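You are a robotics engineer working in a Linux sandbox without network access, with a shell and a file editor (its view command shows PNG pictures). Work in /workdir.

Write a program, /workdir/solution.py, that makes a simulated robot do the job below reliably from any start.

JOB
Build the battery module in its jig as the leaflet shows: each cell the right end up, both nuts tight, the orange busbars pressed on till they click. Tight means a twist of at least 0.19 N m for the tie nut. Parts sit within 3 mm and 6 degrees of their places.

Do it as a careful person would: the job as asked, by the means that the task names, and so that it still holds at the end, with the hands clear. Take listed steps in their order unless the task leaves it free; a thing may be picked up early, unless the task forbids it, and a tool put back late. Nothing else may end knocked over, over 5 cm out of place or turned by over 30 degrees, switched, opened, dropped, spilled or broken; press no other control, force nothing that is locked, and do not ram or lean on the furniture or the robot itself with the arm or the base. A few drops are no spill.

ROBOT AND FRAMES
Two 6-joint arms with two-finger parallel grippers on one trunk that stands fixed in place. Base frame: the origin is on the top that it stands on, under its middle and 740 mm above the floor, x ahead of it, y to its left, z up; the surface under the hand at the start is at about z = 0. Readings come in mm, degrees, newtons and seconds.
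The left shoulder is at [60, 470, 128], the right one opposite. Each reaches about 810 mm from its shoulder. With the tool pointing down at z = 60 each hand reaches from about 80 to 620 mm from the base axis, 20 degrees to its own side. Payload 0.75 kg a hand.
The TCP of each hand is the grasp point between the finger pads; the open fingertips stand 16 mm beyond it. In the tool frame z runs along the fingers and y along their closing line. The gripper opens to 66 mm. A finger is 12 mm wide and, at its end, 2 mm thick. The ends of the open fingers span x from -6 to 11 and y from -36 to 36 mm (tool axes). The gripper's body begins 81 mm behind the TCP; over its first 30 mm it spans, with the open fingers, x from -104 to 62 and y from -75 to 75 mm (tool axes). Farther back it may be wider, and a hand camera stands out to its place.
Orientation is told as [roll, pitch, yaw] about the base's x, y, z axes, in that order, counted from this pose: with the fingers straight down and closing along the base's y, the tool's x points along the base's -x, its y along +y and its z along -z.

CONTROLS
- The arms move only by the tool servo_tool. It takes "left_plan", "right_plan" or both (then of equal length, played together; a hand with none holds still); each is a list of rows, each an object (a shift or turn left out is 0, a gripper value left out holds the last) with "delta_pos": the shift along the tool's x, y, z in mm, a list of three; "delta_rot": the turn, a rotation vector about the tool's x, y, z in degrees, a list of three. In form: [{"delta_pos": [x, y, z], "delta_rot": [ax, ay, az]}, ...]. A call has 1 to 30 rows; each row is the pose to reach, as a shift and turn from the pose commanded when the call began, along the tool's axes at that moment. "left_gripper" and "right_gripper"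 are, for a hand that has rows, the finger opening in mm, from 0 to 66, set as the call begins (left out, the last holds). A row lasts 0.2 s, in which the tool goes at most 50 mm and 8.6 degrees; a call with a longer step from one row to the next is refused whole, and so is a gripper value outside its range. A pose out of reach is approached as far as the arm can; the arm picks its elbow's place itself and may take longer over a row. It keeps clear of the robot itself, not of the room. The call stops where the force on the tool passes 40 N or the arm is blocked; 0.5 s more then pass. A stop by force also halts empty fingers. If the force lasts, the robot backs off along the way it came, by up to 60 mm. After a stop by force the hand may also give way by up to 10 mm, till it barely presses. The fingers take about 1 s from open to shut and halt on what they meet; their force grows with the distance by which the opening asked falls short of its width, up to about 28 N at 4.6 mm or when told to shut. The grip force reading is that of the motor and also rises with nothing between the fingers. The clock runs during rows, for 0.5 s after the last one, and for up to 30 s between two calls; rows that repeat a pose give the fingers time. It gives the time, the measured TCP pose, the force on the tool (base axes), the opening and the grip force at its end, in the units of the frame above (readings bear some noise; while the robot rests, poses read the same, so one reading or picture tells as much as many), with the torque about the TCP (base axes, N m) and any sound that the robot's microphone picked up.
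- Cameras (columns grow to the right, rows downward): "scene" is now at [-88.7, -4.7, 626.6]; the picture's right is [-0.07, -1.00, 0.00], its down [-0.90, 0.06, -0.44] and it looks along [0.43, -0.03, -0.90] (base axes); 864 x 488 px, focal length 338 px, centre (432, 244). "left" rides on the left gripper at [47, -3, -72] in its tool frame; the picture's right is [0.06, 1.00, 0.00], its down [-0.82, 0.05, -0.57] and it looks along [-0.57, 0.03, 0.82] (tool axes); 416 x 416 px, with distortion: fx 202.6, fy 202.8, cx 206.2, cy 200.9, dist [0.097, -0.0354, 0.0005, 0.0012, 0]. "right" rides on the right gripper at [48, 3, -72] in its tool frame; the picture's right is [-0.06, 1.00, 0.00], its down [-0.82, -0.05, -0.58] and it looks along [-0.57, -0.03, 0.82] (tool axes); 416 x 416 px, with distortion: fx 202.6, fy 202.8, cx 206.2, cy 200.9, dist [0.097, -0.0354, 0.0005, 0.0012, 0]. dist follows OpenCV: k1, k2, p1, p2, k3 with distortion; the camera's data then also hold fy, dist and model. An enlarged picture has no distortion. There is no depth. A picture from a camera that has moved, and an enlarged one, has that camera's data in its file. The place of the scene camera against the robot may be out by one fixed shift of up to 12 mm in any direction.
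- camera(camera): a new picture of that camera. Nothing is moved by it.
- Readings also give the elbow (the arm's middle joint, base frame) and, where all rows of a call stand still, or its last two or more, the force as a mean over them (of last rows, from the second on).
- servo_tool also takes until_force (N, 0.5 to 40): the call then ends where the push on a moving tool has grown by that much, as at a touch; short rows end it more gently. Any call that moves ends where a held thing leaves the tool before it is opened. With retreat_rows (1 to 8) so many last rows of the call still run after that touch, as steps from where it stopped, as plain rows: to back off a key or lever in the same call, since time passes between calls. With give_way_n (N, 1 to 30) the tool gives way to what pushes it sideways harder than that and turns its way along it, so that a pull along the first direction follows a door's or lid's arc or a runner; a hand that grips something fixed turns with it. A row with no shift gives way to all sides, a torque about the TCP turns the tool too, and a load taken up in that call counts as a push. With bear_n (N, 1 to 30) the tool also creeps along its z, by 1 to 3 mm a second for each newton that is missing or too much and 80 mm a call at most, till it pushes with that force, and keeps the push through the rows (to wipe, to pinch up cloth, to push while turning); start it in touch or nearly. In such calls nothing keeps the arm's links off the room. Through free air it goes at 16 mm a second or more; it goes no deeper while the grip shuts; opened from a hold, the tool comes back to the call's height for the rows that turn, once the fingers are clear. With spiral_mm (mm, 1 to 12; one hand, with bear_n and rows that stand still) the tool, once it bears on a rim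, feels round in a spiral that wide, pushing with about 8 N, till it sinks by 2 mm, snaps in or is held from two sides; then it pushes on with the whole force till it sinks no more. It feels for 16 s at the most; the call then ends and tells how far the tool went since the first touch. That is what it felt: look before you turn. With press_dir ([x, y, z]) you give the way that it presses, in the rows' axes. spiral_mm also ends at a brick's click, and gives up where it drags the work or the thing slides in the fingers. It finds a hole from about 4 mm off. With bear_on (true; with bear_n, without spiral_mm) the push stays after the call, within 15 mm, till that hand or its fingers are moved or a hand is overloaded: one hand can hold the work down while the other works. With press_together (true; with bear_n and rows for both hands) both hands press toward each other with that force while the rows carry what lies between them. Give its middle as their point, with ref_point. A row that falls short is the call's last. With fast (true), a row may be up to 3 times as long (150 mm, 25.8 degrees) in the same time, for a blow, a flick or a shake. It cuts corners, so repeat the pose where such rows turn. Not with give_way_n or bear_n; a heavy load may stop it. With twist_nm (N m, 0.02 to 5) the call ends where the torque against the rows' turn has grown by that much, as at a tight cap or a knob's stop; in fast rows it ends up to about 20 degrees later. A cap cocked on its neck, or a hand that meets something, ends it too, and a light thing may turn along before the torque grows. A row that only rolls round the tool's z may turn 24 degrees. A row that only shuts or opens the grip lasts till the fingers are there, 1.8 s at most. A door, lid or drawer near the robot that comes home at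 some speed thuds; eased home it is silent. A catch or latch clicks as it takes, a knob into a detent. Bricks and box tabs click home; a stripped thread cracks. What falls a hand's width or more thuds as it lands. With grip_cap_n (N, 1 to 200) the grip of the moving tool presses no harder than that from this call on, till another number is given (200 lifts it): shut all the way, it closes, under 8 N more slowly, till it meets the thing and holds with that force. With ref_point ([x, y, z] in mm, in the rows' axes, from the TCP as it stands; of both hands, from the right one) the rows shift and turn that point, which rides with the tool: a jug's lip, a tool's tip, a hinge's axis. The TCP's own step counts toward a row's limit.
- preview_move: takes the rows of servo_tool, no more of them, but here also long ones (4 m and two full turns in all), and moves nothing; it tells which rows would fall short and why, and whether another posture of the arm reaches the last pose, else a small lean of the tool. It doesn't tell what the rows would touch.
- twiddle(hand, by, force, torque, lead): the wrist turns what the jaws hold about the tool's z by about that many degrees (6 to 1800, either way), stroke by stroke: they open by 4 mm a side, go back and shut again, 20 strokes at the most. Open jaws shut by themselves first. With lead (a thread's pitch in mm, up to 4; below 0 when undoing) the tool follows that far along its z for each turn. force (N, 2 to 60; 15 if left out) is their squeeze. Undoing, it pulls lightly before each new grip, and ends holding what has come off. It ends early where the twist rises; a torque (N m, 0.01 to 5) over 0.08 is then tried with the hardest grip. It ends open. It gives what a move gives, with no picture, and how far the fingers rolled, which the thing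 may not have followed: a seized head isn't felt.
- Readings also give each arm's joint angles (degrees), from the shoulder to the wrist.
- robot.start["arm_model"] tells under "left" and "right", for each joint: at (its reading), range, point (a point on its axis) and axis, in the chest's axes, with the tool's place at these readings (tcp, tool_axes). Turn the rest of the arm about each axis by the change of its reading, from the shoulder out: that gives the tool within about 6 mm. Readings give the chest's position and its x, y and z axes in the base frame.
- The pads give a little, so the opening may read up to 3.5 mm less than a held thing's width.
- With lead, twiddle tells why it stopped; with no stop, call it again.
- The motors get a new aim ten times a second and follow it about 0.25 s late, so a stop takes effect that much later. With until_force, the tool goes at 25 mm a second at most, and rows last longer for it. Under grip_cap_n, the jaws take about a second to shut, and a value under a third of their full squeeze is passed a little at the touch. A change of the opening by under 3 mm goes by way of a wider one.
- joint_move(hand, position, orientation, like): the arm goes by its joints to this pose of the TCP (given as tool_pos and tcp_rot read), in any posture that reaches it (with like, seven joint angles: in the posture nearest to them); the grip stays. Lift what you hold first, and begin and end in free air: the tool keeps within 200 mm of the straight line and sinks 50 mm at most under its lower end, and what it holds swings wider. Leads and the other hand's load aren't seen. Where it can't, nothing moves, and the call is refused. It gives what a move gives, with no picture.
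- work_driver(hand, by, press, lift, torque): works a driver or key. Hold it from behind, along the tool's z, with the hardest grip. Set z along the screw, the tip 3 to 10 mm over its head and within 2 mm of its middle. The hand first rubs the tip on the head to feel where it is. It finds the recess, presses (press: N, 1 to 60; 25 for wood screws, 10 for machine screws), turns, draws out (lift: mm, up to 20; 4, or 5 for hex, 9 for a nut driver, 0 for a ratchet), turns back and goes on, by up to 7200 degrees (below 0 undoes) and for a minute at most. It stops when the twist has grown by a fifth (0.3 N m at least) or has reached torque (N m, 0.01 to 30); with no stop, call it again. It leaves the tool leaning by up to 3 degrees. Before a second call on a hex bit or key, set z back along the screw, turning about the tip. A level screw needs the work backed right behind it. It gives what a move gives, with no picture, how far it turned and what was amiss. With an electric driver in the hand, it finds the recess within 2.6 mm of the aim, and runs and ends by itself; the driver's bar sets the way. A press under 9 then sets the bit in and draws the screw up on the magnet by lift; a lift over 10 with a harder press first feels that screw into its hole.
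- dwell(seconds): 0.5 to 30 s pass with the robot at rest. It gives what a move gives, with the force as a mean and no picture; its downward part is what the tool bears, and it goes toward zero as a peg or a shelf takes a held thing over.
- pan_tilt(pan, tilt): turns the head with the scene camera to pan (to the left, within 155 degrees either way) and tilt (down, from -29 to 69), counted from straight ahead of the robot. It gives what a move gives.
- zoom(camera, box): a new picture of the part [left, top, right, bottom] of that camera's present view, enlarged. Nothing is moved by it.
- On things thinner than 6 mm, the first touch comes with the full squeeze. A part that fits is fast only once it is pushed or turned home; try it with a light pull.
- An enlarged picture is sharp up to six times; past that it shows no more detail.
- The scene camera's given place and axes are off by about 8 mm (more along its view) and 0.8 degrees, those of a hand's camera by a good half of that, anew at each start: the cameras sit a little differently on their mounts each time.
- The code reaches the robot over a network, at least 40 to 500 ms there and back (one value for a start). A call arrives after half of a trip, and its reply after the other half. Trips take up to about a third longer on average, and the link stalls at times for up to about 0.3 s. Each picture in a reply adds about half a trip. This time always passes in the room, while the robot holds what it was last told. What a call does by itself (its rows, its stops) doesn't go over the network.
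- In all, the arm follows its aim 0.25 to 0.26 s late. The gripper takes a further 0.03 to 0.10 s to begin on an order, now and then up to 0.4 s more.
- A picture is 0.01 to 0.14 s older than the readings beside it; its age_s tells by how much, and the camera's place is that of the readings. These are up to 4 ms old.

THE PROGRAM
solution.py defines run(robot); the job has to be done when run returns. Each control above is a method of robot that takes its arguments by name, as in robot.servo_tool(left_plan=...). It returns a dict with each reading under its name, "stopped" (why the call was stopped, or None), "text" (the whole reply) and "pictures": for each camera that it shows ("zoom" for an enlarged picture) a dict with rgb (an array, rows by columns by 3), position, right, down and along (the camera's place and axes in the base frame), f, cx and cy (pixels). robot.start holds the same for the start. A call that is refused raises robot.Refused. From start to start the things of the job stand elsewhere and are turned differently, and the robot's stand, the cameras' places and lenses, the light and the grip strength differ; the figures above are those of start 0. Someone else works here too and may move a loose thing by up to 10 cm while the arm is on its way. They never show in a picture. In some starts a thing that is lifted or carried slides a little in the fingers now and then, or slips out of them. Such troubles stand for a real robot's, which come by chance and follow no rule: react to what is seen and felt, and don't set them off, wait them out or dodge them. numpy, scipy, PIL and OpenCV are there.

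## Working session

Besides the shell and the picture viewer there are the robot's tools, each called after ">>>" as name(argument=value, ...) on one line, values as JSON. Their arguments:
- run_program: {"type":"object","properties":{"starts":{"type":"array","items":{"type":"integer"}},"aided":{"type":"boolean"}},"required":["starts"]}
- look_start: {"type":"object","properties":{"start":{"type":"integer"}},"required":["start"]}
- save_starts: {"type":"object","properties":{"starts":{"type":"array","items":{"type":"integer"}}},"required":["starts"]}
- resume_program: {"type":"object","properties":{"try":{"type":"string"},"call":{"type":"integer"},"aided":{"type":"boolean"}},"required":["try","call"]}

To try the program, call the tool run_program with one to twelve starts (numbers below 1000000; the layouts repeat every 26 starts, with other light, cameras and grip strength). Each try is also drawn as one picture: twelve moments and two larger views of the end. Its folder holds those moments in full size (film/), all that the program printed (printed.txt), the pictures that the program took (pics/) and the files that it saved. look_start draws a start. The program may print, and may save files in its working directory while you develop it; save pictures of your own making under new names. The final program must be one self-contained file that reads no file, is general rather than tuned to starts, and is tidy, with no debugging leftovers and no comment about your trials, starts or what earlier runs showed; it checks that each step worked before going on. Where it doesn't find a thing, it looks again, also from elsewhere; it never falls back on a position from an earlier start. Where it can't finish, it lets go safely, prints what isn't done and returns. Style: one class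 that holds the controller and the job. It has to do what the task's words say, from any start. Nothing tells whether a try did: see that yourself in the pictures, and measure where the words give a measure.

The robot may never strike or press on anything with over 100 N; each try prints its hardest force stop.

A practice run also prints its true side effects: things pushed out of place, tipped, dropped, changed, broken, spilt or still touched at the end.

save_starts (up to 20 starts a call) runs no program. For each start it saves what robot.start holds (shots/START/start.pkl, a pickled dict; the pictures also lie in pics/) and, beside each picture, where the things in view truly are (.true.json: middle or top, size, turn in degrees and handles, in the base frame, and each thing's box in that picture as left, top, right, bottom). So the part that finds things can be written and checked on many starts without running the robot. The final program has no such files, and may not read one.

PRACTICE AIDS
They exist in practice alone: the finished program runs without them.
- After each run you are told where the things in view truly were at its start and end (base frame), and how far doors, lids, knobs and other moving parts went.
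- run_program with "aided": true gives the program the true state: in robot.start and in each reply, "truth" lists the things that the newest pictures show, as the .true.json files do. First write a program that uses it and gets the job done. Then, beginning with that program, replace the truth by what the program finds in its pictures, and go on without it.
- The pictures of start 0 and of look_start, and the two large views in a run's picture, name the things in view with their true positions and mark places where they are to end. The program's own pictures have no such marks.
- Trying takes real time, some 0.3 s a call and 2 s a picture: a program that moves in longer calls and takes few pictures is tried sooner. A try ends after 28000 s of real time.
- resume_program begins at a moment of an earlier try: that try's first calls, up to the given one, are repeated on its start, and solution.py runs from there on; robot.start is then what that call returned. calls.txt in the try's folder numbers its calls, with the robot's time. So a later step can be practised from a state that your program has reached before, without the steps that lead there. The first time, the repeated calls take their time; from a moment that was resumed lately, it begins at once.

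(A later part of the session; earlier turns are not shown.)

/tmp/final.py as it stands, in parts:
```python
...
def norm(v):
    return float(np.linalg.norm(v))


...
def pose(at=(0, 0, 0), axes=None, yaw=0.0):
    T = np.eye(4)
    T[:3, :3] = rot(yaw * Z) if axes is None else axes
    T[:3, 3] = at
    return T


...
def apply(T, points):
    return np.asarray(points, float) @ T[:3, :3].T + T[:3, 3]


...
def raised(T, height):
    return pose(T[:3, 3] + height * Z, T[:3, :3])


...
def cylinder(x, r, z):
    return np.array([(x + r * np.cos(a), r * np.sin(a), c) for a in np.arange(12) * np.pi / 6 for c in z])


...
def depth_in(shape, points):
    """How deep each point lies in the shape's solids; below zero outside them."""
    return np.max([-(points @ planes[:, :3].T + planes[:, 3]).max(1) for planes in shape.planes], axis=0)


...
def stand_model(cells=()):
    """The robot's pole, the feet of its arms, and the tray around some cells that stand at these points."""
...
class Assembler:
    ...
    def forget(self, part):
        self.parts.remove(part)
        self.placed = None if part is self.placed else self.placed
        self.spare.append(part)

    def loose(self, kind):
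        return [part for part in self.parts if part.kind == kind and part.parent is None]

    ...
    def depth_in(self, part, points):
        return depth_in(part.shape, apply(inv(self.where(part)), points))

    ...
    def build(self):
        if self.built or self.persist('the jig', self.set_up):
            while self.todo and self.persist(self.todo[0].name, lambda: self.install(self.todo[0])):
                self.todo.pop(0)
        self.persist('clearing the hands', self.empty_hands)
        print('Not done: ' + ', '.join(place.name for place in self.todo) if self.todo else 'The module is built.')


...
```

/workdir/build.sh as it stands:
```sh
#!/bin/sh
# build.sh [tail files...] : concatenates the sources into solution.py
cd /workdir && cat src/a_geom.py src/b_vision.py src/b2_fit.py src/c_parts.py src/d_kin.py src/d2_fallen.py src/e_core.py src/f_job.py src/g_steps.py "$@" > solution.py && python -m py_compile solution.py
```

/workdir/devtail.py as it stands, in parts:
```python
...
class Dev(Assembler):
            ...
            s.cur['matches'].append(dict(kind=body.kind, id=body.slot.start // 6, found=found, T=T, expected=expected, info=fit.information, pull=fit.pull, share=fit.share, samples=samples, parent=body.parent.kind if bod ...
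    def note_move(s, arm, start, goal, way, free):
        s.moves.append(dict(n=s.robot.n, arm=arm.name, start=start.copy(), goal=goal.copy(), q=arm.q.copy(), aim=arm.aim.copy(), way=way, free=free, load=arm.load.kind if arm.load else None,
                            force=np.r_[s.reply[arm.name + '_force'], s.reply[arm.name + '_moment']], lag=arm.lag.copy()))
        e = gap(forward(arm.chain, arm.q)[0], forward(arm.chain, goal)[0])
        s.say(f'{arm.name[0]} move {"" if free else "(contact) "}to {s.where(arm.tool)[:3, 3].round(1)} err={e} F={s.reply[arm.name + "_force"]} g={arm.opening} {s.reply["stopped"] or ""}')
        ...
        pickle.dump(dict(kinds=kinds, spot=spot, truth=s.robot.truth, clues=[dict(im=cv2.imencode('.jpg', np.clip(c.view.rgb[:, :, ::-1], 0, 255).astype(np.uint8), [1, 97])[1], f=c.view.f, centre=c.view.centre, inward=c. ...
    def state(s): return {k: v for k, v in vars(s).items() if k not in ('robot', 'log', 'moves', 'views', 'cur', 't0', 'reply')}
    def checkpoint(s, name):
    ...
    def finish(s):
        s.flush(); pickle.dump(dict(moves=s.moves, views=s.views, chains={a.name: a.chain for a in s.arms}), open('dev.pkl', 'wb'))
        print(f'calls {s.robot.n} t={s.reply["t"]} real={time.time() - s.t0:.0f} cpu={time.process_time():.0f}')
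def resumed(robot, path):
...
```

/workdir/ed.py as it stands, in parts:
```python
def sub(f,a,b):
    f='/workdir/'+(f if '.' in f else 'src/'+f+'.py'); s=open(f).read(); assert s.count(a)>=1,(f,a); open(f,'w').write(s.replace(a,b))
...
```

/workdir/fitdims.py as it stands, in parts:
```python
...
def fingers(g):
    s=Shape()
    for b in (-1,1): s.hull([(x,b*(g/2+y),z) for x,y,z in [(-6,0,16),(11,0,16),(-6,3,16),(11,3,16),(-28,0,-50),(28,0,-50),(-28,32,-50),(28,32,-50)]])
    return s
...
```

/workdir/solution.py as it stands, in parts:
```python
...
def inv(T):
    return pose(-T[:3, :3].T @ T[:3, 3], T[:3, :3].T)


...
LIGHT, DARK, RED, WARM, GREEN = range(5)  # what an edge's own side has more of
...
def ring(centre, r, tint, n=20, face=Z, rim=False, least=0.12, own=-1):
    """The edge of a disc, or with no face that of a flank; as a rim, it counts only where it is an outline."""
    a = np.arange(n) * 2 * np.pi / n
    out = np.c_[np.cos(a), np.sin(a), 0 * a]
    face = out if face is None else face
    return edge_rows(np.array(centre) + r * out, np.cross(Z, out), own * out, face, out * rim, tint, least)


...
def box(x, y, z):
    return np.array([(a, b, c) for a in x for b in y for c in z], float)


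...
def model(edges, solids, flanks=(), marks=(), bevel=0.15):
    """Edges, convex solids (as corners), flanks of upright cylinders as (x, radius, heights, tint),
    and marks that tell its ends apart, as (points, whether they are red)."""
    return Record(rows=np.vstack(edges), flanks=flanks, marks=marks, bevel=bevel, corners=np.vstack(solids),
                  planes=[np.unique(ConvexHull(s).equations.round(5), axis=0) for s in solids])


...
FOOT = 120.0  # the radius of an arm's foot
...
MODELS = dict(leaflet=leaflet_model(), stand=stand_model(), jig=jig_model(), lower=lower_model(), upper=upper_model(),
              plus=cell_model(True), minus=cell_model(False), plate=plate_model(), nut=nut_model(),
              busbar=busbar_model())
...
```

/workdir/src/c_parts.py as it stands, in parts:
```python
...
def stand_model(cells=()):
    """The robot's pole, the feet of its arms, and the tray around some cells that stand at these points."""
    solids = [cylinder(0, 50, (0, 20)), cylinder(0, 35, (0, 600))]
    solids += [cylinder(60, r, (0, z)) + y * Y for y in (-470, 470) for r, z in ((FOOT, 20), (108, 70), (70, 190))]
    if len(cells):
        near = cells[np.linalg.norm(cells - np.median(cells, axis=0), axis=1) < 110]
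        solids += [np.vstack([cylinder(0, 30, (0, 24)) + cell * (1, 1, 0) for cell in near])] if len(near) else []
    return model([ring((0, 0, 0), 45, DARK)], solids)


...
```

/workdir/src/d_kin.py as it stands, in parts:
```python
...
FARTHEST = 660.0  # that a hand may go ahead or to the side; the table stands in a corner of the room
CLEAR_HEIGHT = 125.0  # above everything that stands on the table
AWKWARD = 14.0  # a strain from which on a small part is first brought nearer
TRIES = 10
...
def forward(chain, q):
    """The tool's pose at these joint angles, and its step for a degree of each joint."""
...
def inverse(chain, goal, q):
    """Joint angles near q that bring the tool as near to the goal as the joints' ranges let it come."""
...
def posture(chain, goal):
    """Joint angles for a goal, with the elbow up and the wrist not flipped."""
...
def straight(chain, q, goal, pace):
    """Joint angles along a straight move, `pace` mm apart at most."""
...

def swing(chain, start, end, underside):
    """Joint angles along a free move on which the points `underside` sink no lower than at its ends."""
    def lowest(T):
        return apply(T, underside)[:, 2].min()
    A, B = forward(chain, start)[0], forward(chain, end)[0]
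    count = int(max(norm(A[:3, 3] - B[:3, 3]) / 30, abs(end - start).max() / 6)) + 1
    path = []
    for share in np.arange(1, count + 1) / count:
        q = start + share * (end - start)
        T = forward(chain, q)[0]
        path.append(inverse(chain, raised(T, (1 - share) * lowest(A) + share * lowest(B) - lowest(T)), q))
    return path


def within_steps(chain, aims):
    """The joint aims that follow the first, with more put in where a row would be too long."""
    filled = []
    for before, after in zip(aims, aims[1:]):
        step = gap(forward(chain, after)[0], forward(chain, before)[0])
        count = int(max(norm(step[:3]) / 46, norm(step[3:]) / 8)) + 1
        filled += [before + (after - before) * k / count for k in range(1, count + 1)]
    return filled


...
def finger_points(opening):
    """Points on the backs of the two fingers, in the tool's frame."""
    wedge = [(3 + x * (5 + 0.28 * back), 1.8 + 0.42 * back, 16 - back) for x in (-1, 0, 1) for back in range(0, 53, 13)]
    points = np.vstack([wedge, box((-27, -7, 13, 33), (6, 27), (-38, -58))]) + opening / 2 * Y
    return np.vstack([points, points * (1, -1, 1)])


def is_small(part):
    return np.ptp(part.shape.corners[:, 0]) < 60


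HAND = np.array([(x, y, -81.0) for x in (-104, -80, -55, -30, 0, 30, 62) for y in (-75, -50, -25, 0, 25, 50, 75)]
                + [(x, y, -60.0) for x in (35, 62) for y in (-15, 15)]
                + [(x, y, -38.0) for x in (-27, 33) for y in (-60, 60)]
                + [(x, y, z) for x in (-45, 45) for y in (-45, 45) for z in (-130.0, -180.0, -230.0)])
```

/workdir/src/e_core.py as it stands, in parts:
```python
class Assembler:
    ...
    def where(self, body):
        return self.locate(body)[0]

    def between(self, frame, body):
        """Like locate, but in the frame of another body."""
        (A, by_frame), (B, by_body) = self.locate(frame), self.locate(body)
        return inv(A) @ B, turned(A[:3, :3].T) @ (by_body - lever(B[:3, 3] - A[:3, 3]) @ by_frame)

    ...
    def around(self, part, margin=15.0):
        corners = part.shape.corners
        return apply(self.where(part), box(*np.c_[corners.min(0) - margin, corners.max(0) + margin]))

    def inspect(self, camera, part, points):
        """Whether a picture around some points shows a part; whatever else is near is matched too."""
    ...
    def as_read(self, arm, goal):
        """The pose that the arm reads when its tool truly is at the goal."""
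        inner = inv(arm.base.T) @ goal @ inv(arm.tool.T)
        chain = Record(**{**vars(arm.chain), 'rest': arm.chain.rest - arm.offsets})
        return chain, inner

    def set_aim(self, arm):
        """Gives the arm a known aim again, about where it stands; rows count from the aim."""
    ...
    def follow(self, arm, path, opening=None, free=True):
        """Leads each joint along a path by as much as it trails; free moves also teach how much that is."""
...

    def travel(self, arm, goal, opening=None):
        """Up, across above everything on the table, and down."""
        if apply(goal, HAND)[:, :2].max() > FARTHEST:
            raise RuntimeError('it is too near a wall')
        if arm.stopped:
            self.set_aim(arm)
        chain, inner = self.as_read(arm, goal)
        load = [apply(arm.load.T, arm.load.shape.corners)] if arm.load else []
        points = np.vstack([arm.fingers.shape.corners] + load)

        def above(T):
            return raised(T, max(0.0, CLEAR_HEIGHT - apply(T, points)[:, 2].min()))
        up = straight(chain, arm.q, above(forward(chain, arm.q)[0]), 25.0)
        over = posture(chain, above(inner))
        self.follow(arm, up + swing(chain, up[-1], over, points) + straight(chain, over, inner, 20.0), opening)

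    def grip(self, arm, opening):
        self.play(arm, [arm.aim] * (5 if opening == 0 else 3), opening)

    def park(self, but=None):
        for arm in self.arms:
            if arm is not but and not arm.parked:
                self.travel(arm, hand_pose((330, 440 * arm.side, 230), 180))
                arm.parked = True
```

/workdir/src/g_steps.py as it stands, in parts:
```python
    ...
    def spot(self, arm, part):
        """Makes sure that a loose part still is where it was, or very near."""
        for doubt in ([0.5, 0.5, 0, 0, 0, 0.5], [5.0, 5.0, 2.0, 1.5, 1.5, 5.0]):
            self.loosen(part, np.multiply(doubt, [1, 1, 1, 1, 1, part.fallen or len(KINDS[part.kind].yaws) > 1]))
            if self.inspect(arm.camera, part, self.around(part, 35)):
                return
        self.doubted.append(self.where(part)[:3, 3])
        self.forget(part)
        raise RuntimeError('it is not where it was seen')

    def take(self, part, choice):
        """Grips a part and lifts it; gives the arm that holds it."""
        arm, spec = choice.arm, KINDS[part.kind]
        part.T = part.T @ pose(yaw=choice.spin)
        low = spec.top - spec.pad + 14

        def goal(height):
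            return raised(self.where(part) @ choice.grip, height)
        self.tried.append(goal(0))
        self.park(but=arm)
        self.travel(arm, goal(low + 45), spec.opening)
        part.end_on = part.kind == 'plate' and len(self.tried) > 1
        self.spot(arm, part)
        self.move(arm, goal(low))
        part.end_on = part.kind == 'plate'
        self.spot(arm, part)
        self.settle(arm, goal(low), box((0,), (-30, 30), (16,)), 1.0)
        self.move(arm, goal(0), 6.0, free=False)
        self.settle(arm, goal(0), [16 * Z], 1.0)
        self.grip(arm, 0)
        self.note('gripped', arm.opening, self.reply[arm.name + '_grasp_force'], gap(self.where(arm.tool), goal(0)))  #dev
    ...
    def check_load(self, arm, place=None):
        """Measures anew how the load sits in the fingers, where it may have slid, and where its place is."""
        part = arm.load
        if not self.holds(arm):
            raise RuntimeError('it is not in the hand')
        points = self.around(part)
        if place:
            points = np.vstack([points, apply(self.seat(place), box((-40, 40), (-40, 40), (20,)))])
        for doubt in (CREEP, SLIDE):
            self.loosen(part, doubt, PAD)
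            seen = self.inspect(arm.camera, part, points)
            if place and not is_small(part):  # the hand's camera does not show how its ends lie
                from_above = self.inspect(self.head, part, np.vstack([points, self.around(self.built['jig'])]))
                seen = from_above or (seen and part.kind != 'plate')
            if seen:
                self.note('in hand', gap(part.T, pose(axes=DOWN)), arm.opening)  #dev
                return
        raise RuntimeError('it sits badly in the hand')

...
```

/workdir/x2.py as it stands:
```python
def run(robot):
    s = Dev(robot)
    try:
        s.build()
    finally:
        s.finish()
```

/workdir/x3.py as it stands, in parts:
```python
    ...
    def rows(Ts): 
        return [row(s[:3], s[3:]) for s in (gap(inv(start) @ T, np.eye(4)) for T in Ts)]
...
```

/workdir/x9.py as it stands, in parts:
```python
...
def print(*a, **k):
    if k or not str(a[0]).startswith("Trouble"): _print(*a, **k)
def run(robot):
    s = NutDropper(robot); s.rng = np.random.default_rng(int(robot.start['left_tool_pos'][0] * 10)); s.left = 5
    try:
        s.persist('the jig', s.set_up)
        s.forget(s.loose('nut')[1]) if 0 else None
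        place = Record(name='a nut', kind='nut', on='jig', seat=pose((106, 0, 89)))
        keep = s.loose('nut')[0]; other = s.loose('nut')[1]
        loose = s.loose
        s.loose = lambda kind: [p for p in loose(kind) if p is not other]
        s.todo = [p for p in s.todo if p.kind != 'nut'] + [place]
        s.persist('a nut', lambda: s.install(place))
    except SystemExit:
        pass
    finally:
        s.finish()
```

```bash
cd /workdir && cat > /tmp/p.py <<'E'
import sys; sys.path.insert(0,'/workdir')
from ed import *
between('src/d_kin.py', 'def swing(', 'def within_steps', '''def swing(chain, start, end, underside, crowding):
    """Joint angles along a free move on which the points `underside` sink no lower than at its ends.

    It bulges ahead or back as far as that lessens the crowding of its poses.
    """
    def lowest(T):
        return apply(T, underside)[:, 2].min()
    A, B = forward(chain, start)[0], forward(chain, end)[0]
    count = int(max(norm(A[:3, 3] - B[:3, 3]) / 30, abs(end - start).max() / 6)) + 1
    shares = np.arange(1, count + 1) / count
    angles = start + np.outer(shares, end - start)
    poses = [forward(chain, q)[0] for q in angles]
    poses = [raised(T, (1 - share) * lowest(A) + share * lowest(B) - lowest(T)) for share, T in zip(shares, poses)]

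    def bulged(size):
        return [pose(size * np.sin(np.pi * share) * X) @ T for share, T in zip(shares, poses)]
    size = min(range(-150, 151, 25), key=lambda size: crowding(bulged(size)) + abs(size)) if crowding(poses) else 0
    return [inverse(chain, T, q) for T, q in zip(bulged(size), angles)]


''')
sub('src/d_kin.py', "AWKWARD = 14.0", "LEEWAY = 35.0  # that a free move keeps from what is taller\nAWKWARD = 14.0")
sub('src/d_kin.py', "CLEAR_HEIGHT = 125.0  # above everything that stands on the table", "CLEAR_HEIGHT = 125.0  # above every part that stands on the table")
between('src/e_core.py', '    def travel(', '    def grip(', '''    def intrusion(self, points):
        """How deep each point lies in what is too tall to be passed over."""
        return np.max([self.depth_in(thing, points) for thing in self.loose('leaflet') + [self.stand]], axis=0)

    def has_room(self, T):
        hand = apply(T, HAND)
        return hand[:, :2].max() < FARTHEST and self.intrusion(hand).max() < 15

    def travel(self, arm, goal, opening=None):
        """Up, across above the low things and around the tall ones, and down."""
        if not self.has_room(goal):
            raise RuntimeError('there is no room for the hand')
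        if arm.stopped:
            self.set_aim(arm)
        chain, inner = self.as_read(arm, goal)
        load = [apply(arm.load.T, points) for points in (arm.load.shape.corners, arm.load.shape.rows[::4, :3])
                ] if arm.load else []
        underside = np.vstack([arm.fingers.shape.corners] + load[:1])
        hull = np.vstack([HAND, finger_points(arm.opening)] + load)

        def above(T):
            return raised(T, max(0.0, CLEAR_HEIGHT - apply(T, underside)[:, 2].min()))

        def crowding(poses):
            depths = self.intrusion(np.vstack([apply(T, hull) for T in poses])).reshape(len(poses), -1).max(1)
            return np.square(np.maximum(depths + LEEWAY, 0.0)).sum()
        up = straight(chain, arm.q, above(forward(chain, arm.q)[0]), 25.0)
        over = posture(chain, above(inner))
        across = swing(chain, up[-1], over, underside, crowding)
        self.follow(arm, up + across + straight(chain, over, inner, 20.0), opening)

''')
sub('src/e_core.py', '''        load = [apply(arm.load.T, points) for points in (arm.load.shape.corners, arm.load.shape.rows[::4, :3])
                ] if arm.load else []
        underside = np.vstack([arm.fingers.shape.corners] + load[:1])
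        hull = np.vstack([HAND, finger_points(arm.opening)] + load)
''', '''        part = arm.load
        load = [apply(part.T, np.vstack([part.shape.corners, part.shape.rows[::4, :3]]))] if part else []
        underside = np.vstack([arm.fingers.shape.corners] + load)
        hull = np.vstack([HAND, finger_points(arm.opening)] + load)
''')
sub('src/c_parts.py', '''"""The robot's pole, the feet of its arms, and the tray around some cells that stand at these points."""
    solids = [cylinder(0, 50, (0, 20)), cylinder(0, 35, (0, 600))]
''', '''"""The robot's pole, which leans back, the feet of its arms, and the tray around cells at these points."""
    solids = [cylinder(0, 50, (0, 40)), cylinder(0, 38, (0, 130))]
    solids += [np.vstack([cylinder(0, 28, (100,)), cylinder(-160, 28, (600,))])]
''')
sub('src/g_steps.py', '''        self.doubted.append(self.where(part)[:3, 3])
        self.forget(part)
        raise RuntimeError('it is not where it was seen')
''', '''        self.disbelieve(part, 'it is not where it was seen')

    def disbelieve(self, part, reason):
        """Gives up a find; in the next search, other places will be preferred."""
        self.doubted.append(self.where(part)[:3, 3])
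        self.forget(part)
        raise RuntimeError(reason)
''')
sub('src/g_steps.py', '''        self.tried.append(goal(0))
        self.park(but=arm)
''', '''        self.tried.append(goal(0))
        if not self.has_room(goal(low + 45)):
            self.disbelieve(part, 'there is no room to take it')
        self.park(but=arm)
''')
sub('src/g_steps.py', '''            if place and not is_small(part):  # the hand's camera does not show how its ends lie
                from_above = self.inspect(self.head, part, np.vstack([points, self.around(self.built['jig'])]))
                seen = from_above or (seen and part.kind != 'plate')
            if seen:
''', '''            if place and not is_small(part):  # the hand's camera does not show how its ends lie
                from_above = self.inspect(self.head, part, np.vstack([points, self.around(self.built['jig'])]))
                seen = from_above or (seen and part.kind != 'plate')
            if seen or part.kind == 'plate' and not place:  # seen end-on, the plate may blend in with a wall
''')
E
python /tmp/p.py && ./build.sh devtail.py x2.py && cat ed.py && grep -n "stand" src/*.py | head -20
```

```text
def sub(f,a,b):
    f='/workdir/'+(f if '.' in f else 'src/'+f+'.py'); s=open(f).read(); assert s.count(a)>=1,(f,a); open(f,'w').write(s.replace(a,b))
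def between(f,a,b,new):
    f='/workdir/'+(f if '.' in f else 'src/'+f+'.py'); s=open(f).read(); i=s.index(a); j=s.index(b,i) if b else len(s); open(f,'w').write(s[:i]+new+s[j:])
src/b_vision.py:191:    """Places where a shape may stand at a level within an area, best first, as (score, pose)."""
src/c_parts.py:45:    """A cell as it stands; its plus end has a red cap."""
src/c_parts.py:70:    """The nut's knurled body stands on a narrow collar; its faces are brighter than its flanks."""
src/c_parts.py:82:    """The busbar's sheet stands on four pegs and has a handle."""
src/c_parts.py:106:    """The leaflet's stand, with its origin in the middle of its foot; it leans back along x."""
src/c_parts.py:112:def stand_model(cells=()):
src/c_parts.py:123:MODELS = dict(leaflet=leaflet_model(), stand=stand_model(), jig=jig_model(), lower=lower_model(), upper=upper_model(),
src/d_kin.py:17:FARTHEST = 660.0  # that a hand may go ahead or to the side; the table stands in a corner of the room
src/d_kin.py:18:CLEAR_HEIGHT = 125.0  # above every part that stands on the table
src/e_core.py:14:        self.stand = self.add_body('stand')
src/e_core.py:143:        if body.end_on and view.camera is not self.head:  # only its long edges are sure to stand out
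src/e_core.py:211:        """Gives the arm a known aim again, about where it stands; rows count from the aim."""
src/e_core.py:232:        """One call of rows; after a stop, the arm's aim is where it stands."""
src/e_core.py:296:        return np.max([self.depth_in(thing, points) for thing in self.loose('leaflet') + [self.stand]], axis=0)
src/f_job.py:35:        """Whether a known thing already is where another would stand."""
src/g_steps.py:19:        for thing in self.parts + [self.stand]:
src/g_steps.py:60:        standing = [part for part in self.loose(place.kind) if not part.fallen]
src/g_steps.py:61:        if not standing:
src/g_steps.py:62:            raise RuntimeError('none was found standing')
src/g_steps.py:63:        part = min(standing, key=lambda other: norm(gap(self.where(other), self.seat(place))[:3]))
```

```bash
cd /workdir && grep "CHECKPOINT 13" runs/061_start{25,311,337,308}/log.txt; cat > x13.py <<'E'


def run(robot):
    import glob
    best = None
    for d in glob.glob('/workdir/runs/061_start*'):
        n, state, reply = pickle.load(open(d + '/cp_13.pkl', 'rb'))
        miss = norm(np.subtract(reply['left_tool_pos'], robot.start['left_tool_pos'])) + abs(reply['t'] - robot.start['t']) / 10
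        if best is None or miss < best[0]: best = miss, d
    print(best)
    s = resumed(robot, best[1] + '/cp_13.pkl')
    s.stand.shape = stand_model()
    s.todo = s.todo[:2]
    s.missing_all = s.missing
    try: s.build()
    finally: s.finish()
E
./build.sh devtail.py x13.py
```

```text
runs/061_start25/log.txt:[378] CHECKPOINT 13 t=586.8 real=444
runs/061_start311/log.txt:[377] CHECKPOINT 13 t=556.5 real=426
runs/061_start337/log.txt:[393] CHECKPOINT 13 t=616.4 real=453
runs/061_start308/log.txt:[365] CHECKPOINT 13 t=573.1 real=438
```

>>> resume_program(try="061_start25", call=378)

```text
start 25: the program crashed; ended at 631 s after 32 calls; force stops 0; side effects: none; picture: runs/063_start25/film.png
truly, at the start (base frame, mm): lower cell holder middle [32.0, -239.0, 47.0], turned 108.0 degrees; cooling plate middle [-18.0, 193.0, 21.0], turned 132.0 degrees; upper cell holder middle [201.0, -329.0, 7.0], turned -98.0 degrees; module cell middle [286.0, 235.0, 39.0], turned -89.0 degrees; module cell middle [239.0, 277.0, 39.0], turned -42.0 degrees; module cell middle [241.0, 189.0, 39.0], turned 5.0 degrees; module cell middle [331.0, 280.0, 39.0], turned 52.0 degrees; module cell middle [334.0, 148.0, 39.0], turned 99.0 degrees; module cell middle [242.0, 145.0, 39.0], turned 146.0 degrees; module cell middle [288.0, 147.0, 39.0], turned -167.0 degrees; module cell middle [240.0, 233.0, 39.0], turned -120.0 degrees; module cell middle [287.0, 191.0, 39.0], turned -73.0 degrees; module cell middle [332.0, 236.0, 39.0], turned -26.0 degrees; module cell middle [285.0, 278.0, 39.0], turned 21.0 degrees; module cell middle [333.0, 192.0, 39.0], turned 68.0 degrees; insulated busbar middle [323.0, 42.0, 17.0], turned -95.0 degrees
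truly, at the end (base frame, mm): lower cell holder middle [172.0, -41.0, 57.0], turned -90.0 degrees; cooling plate middle [172.0, -40.0, 53.0], turned -90.0 degrees; upper cell holder middle [201.0, -329.0, 7.0], turned -98.0 degrees; module cell middle [190.0, -28.0, 49.0], turned -175.0 degrees; module cell middle [154.0, 24.0, 49.0], turned 68.0 degrees; module cell middle [190.0, -106.0, 49.0], turned 15.0 degrees; module cell middle [190.0, -2.0, 49.0], turned -35.0 degrees; module cell middle [190.0, -80.0, 49.0], turned 10.0 degrees; module cell middle [155.0, -80.0, 49.0], turned 57.0 degrees; module cell middle [154.0, -106.0, 49.0], turned 103.0 degrees; module cell middle [154.0, -54.0, 49.0], turned -74.0 degrees; module cell middle [154.0, -28.0, 49.0], turned -167.0 degrees; module cell middle [190.0, 24.0, 49.0], turned -116.0 degrees; module cell middle [154.0, -2.0, 49.0], turned 78.0 degrees; module cell middle [190.0, -53.0, 49.0], turned -23.0 degrees; insulated busbar middle [323.0, 42.0, 17.0], turned -95.0 degrees
(0.7742640687119366, '/workdir/runs/061_start25')
calls 410 t=630.3 real=35 cpu=4
Traceback (most recent call last):
  File "solution.py", line 1864, in run
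    try: s.build()
         ~~~~~~~^^
  File "solution.py", line 1772, in build
    self.checkpoint(str(len(LEAFLET) - len(self.todo)))  #dev
    ~~~~~~~~~~~~~~~^^^^^^^^^^^^^^^^^^^^^^^^^^^^^^^^^^^^
  File "solution.py", line 1837, in checkpoint
    pickle.dump((s.robot.n, s.state(), {k: v for k, v in s.reply.items() if k != 'pictures'}), open(f'cp_{name}.pkl', 'wb'))
    ~~~~~~~~~~~^^^^^^^^^^^^^^^^^^^^^^^^^^^^^^^^^^^^^^^^^^^^^^^^^^^^^^^^^^^^^^^^^^^^^^^^^^^^^^^^^^^^^^^^^^^^^^^^^^^^^^^^^^^^^
_pickle.PicklingError: Can't pickle <class '<run_path>.Dev'>: import of module '<run_path>' failed
```

```bash
cd /workdir && python - <<'E'
from ed import *
sub('devtail.py', "    def note_move(s, arm, start, goal, way, free):\n        s.moves.append(dict(", "    def follow(s, arm, path, opening=None, free=True):\n        s.cur_path = (np.array(path), arm.load.T.copy() if arm.load else None); super().follow(arm, path, opening, free)\n    def note_move(s, arm, start, goal, way, free):\n        s.moves.append(dict(path=s.cur_path[0], loadT=s.cur_path[1], ")
sub('devtail.py', "'cur', 't0', 'reply')", "'cur', 't0', 'reply', 'cur_path')")
E
cat > clr.py <<'E'
import pickle, sys, glob, numpy as np
from solution import *
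POLE = np.vstack([cylinder(-4,17,(103,)), cylinder(-158,17,(585,))]) - 5*Y
obst = dict(pole=model([ring((0,0,0),45,DARK)], [cylinder(0,50,(0,40)), cylinder(0,33,(0,110)), POLE]),
            col=model([ring((0,0,0),45,DARK)], [cylinder(60, r, (0, z)) + y * Y for y in (-470, 470) for r, z in ((FOOT, 20), (108, 70), (70, 190))]))
def dense(c):
    lo,hi=c.min(0),c.max(0)
    return box(*[np.linspace(a,b,max(2,int((b-a)/15)+1)) for a,b in zip(lo,hi)])
for d in sorted(glob.glob(f'runs/{sys.argv[1]}*')):
    try: D=pickle.load(open(d+'/dev.pkl','rb')); st=pickle.load(open(sorted(glob.glob(d+'/cp_*.pkl'))[0],'rb'))[1]
    except Exception as e: continue
    leaf=[p for p in st['parts'] if p.kind=='leaflet']
    worst={}
    for m in D['moves']:
        ch=D['chains'][m['arm']]
        if len(m['path'])<4: continue
        load=[apply(m['loadT'], dense(MODELS[m['load']].corners))] if m['load'] else []
        body=np.vstack([HAND, finger_points(40)]+load)
        P=np.vstack([apply(forward(ch,q)[0],body) for q in m['path']])
        c={k:-depth_in(s,P).max() for k,s in obst.items()}
        if leaf: c['leaf']=-depth_in(MODELS['leaflet'],apply(inv(leaf[0].T),P)).max()
        c['wall']=FARTHEST-P[:,:2].max()
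        for k,v in c.items():
            if v<worst.get(k,(999,))[0]: worst[k]=(round(v),m['n'],m['arm'][0],m['load'])
    print(d[5:], int(d.split('start')[1])%26, ' '.join(f'{k}:{v[0]}@{v[1]}{v[2]}{"/"+v[3] if v[3] else ""}' for k,v in worst.items()))
E
./build.sh devtail.py x2.py; df -h /workdir | tail -1
```

```text
/dev/vda        252G   18G   65G  21% /
```

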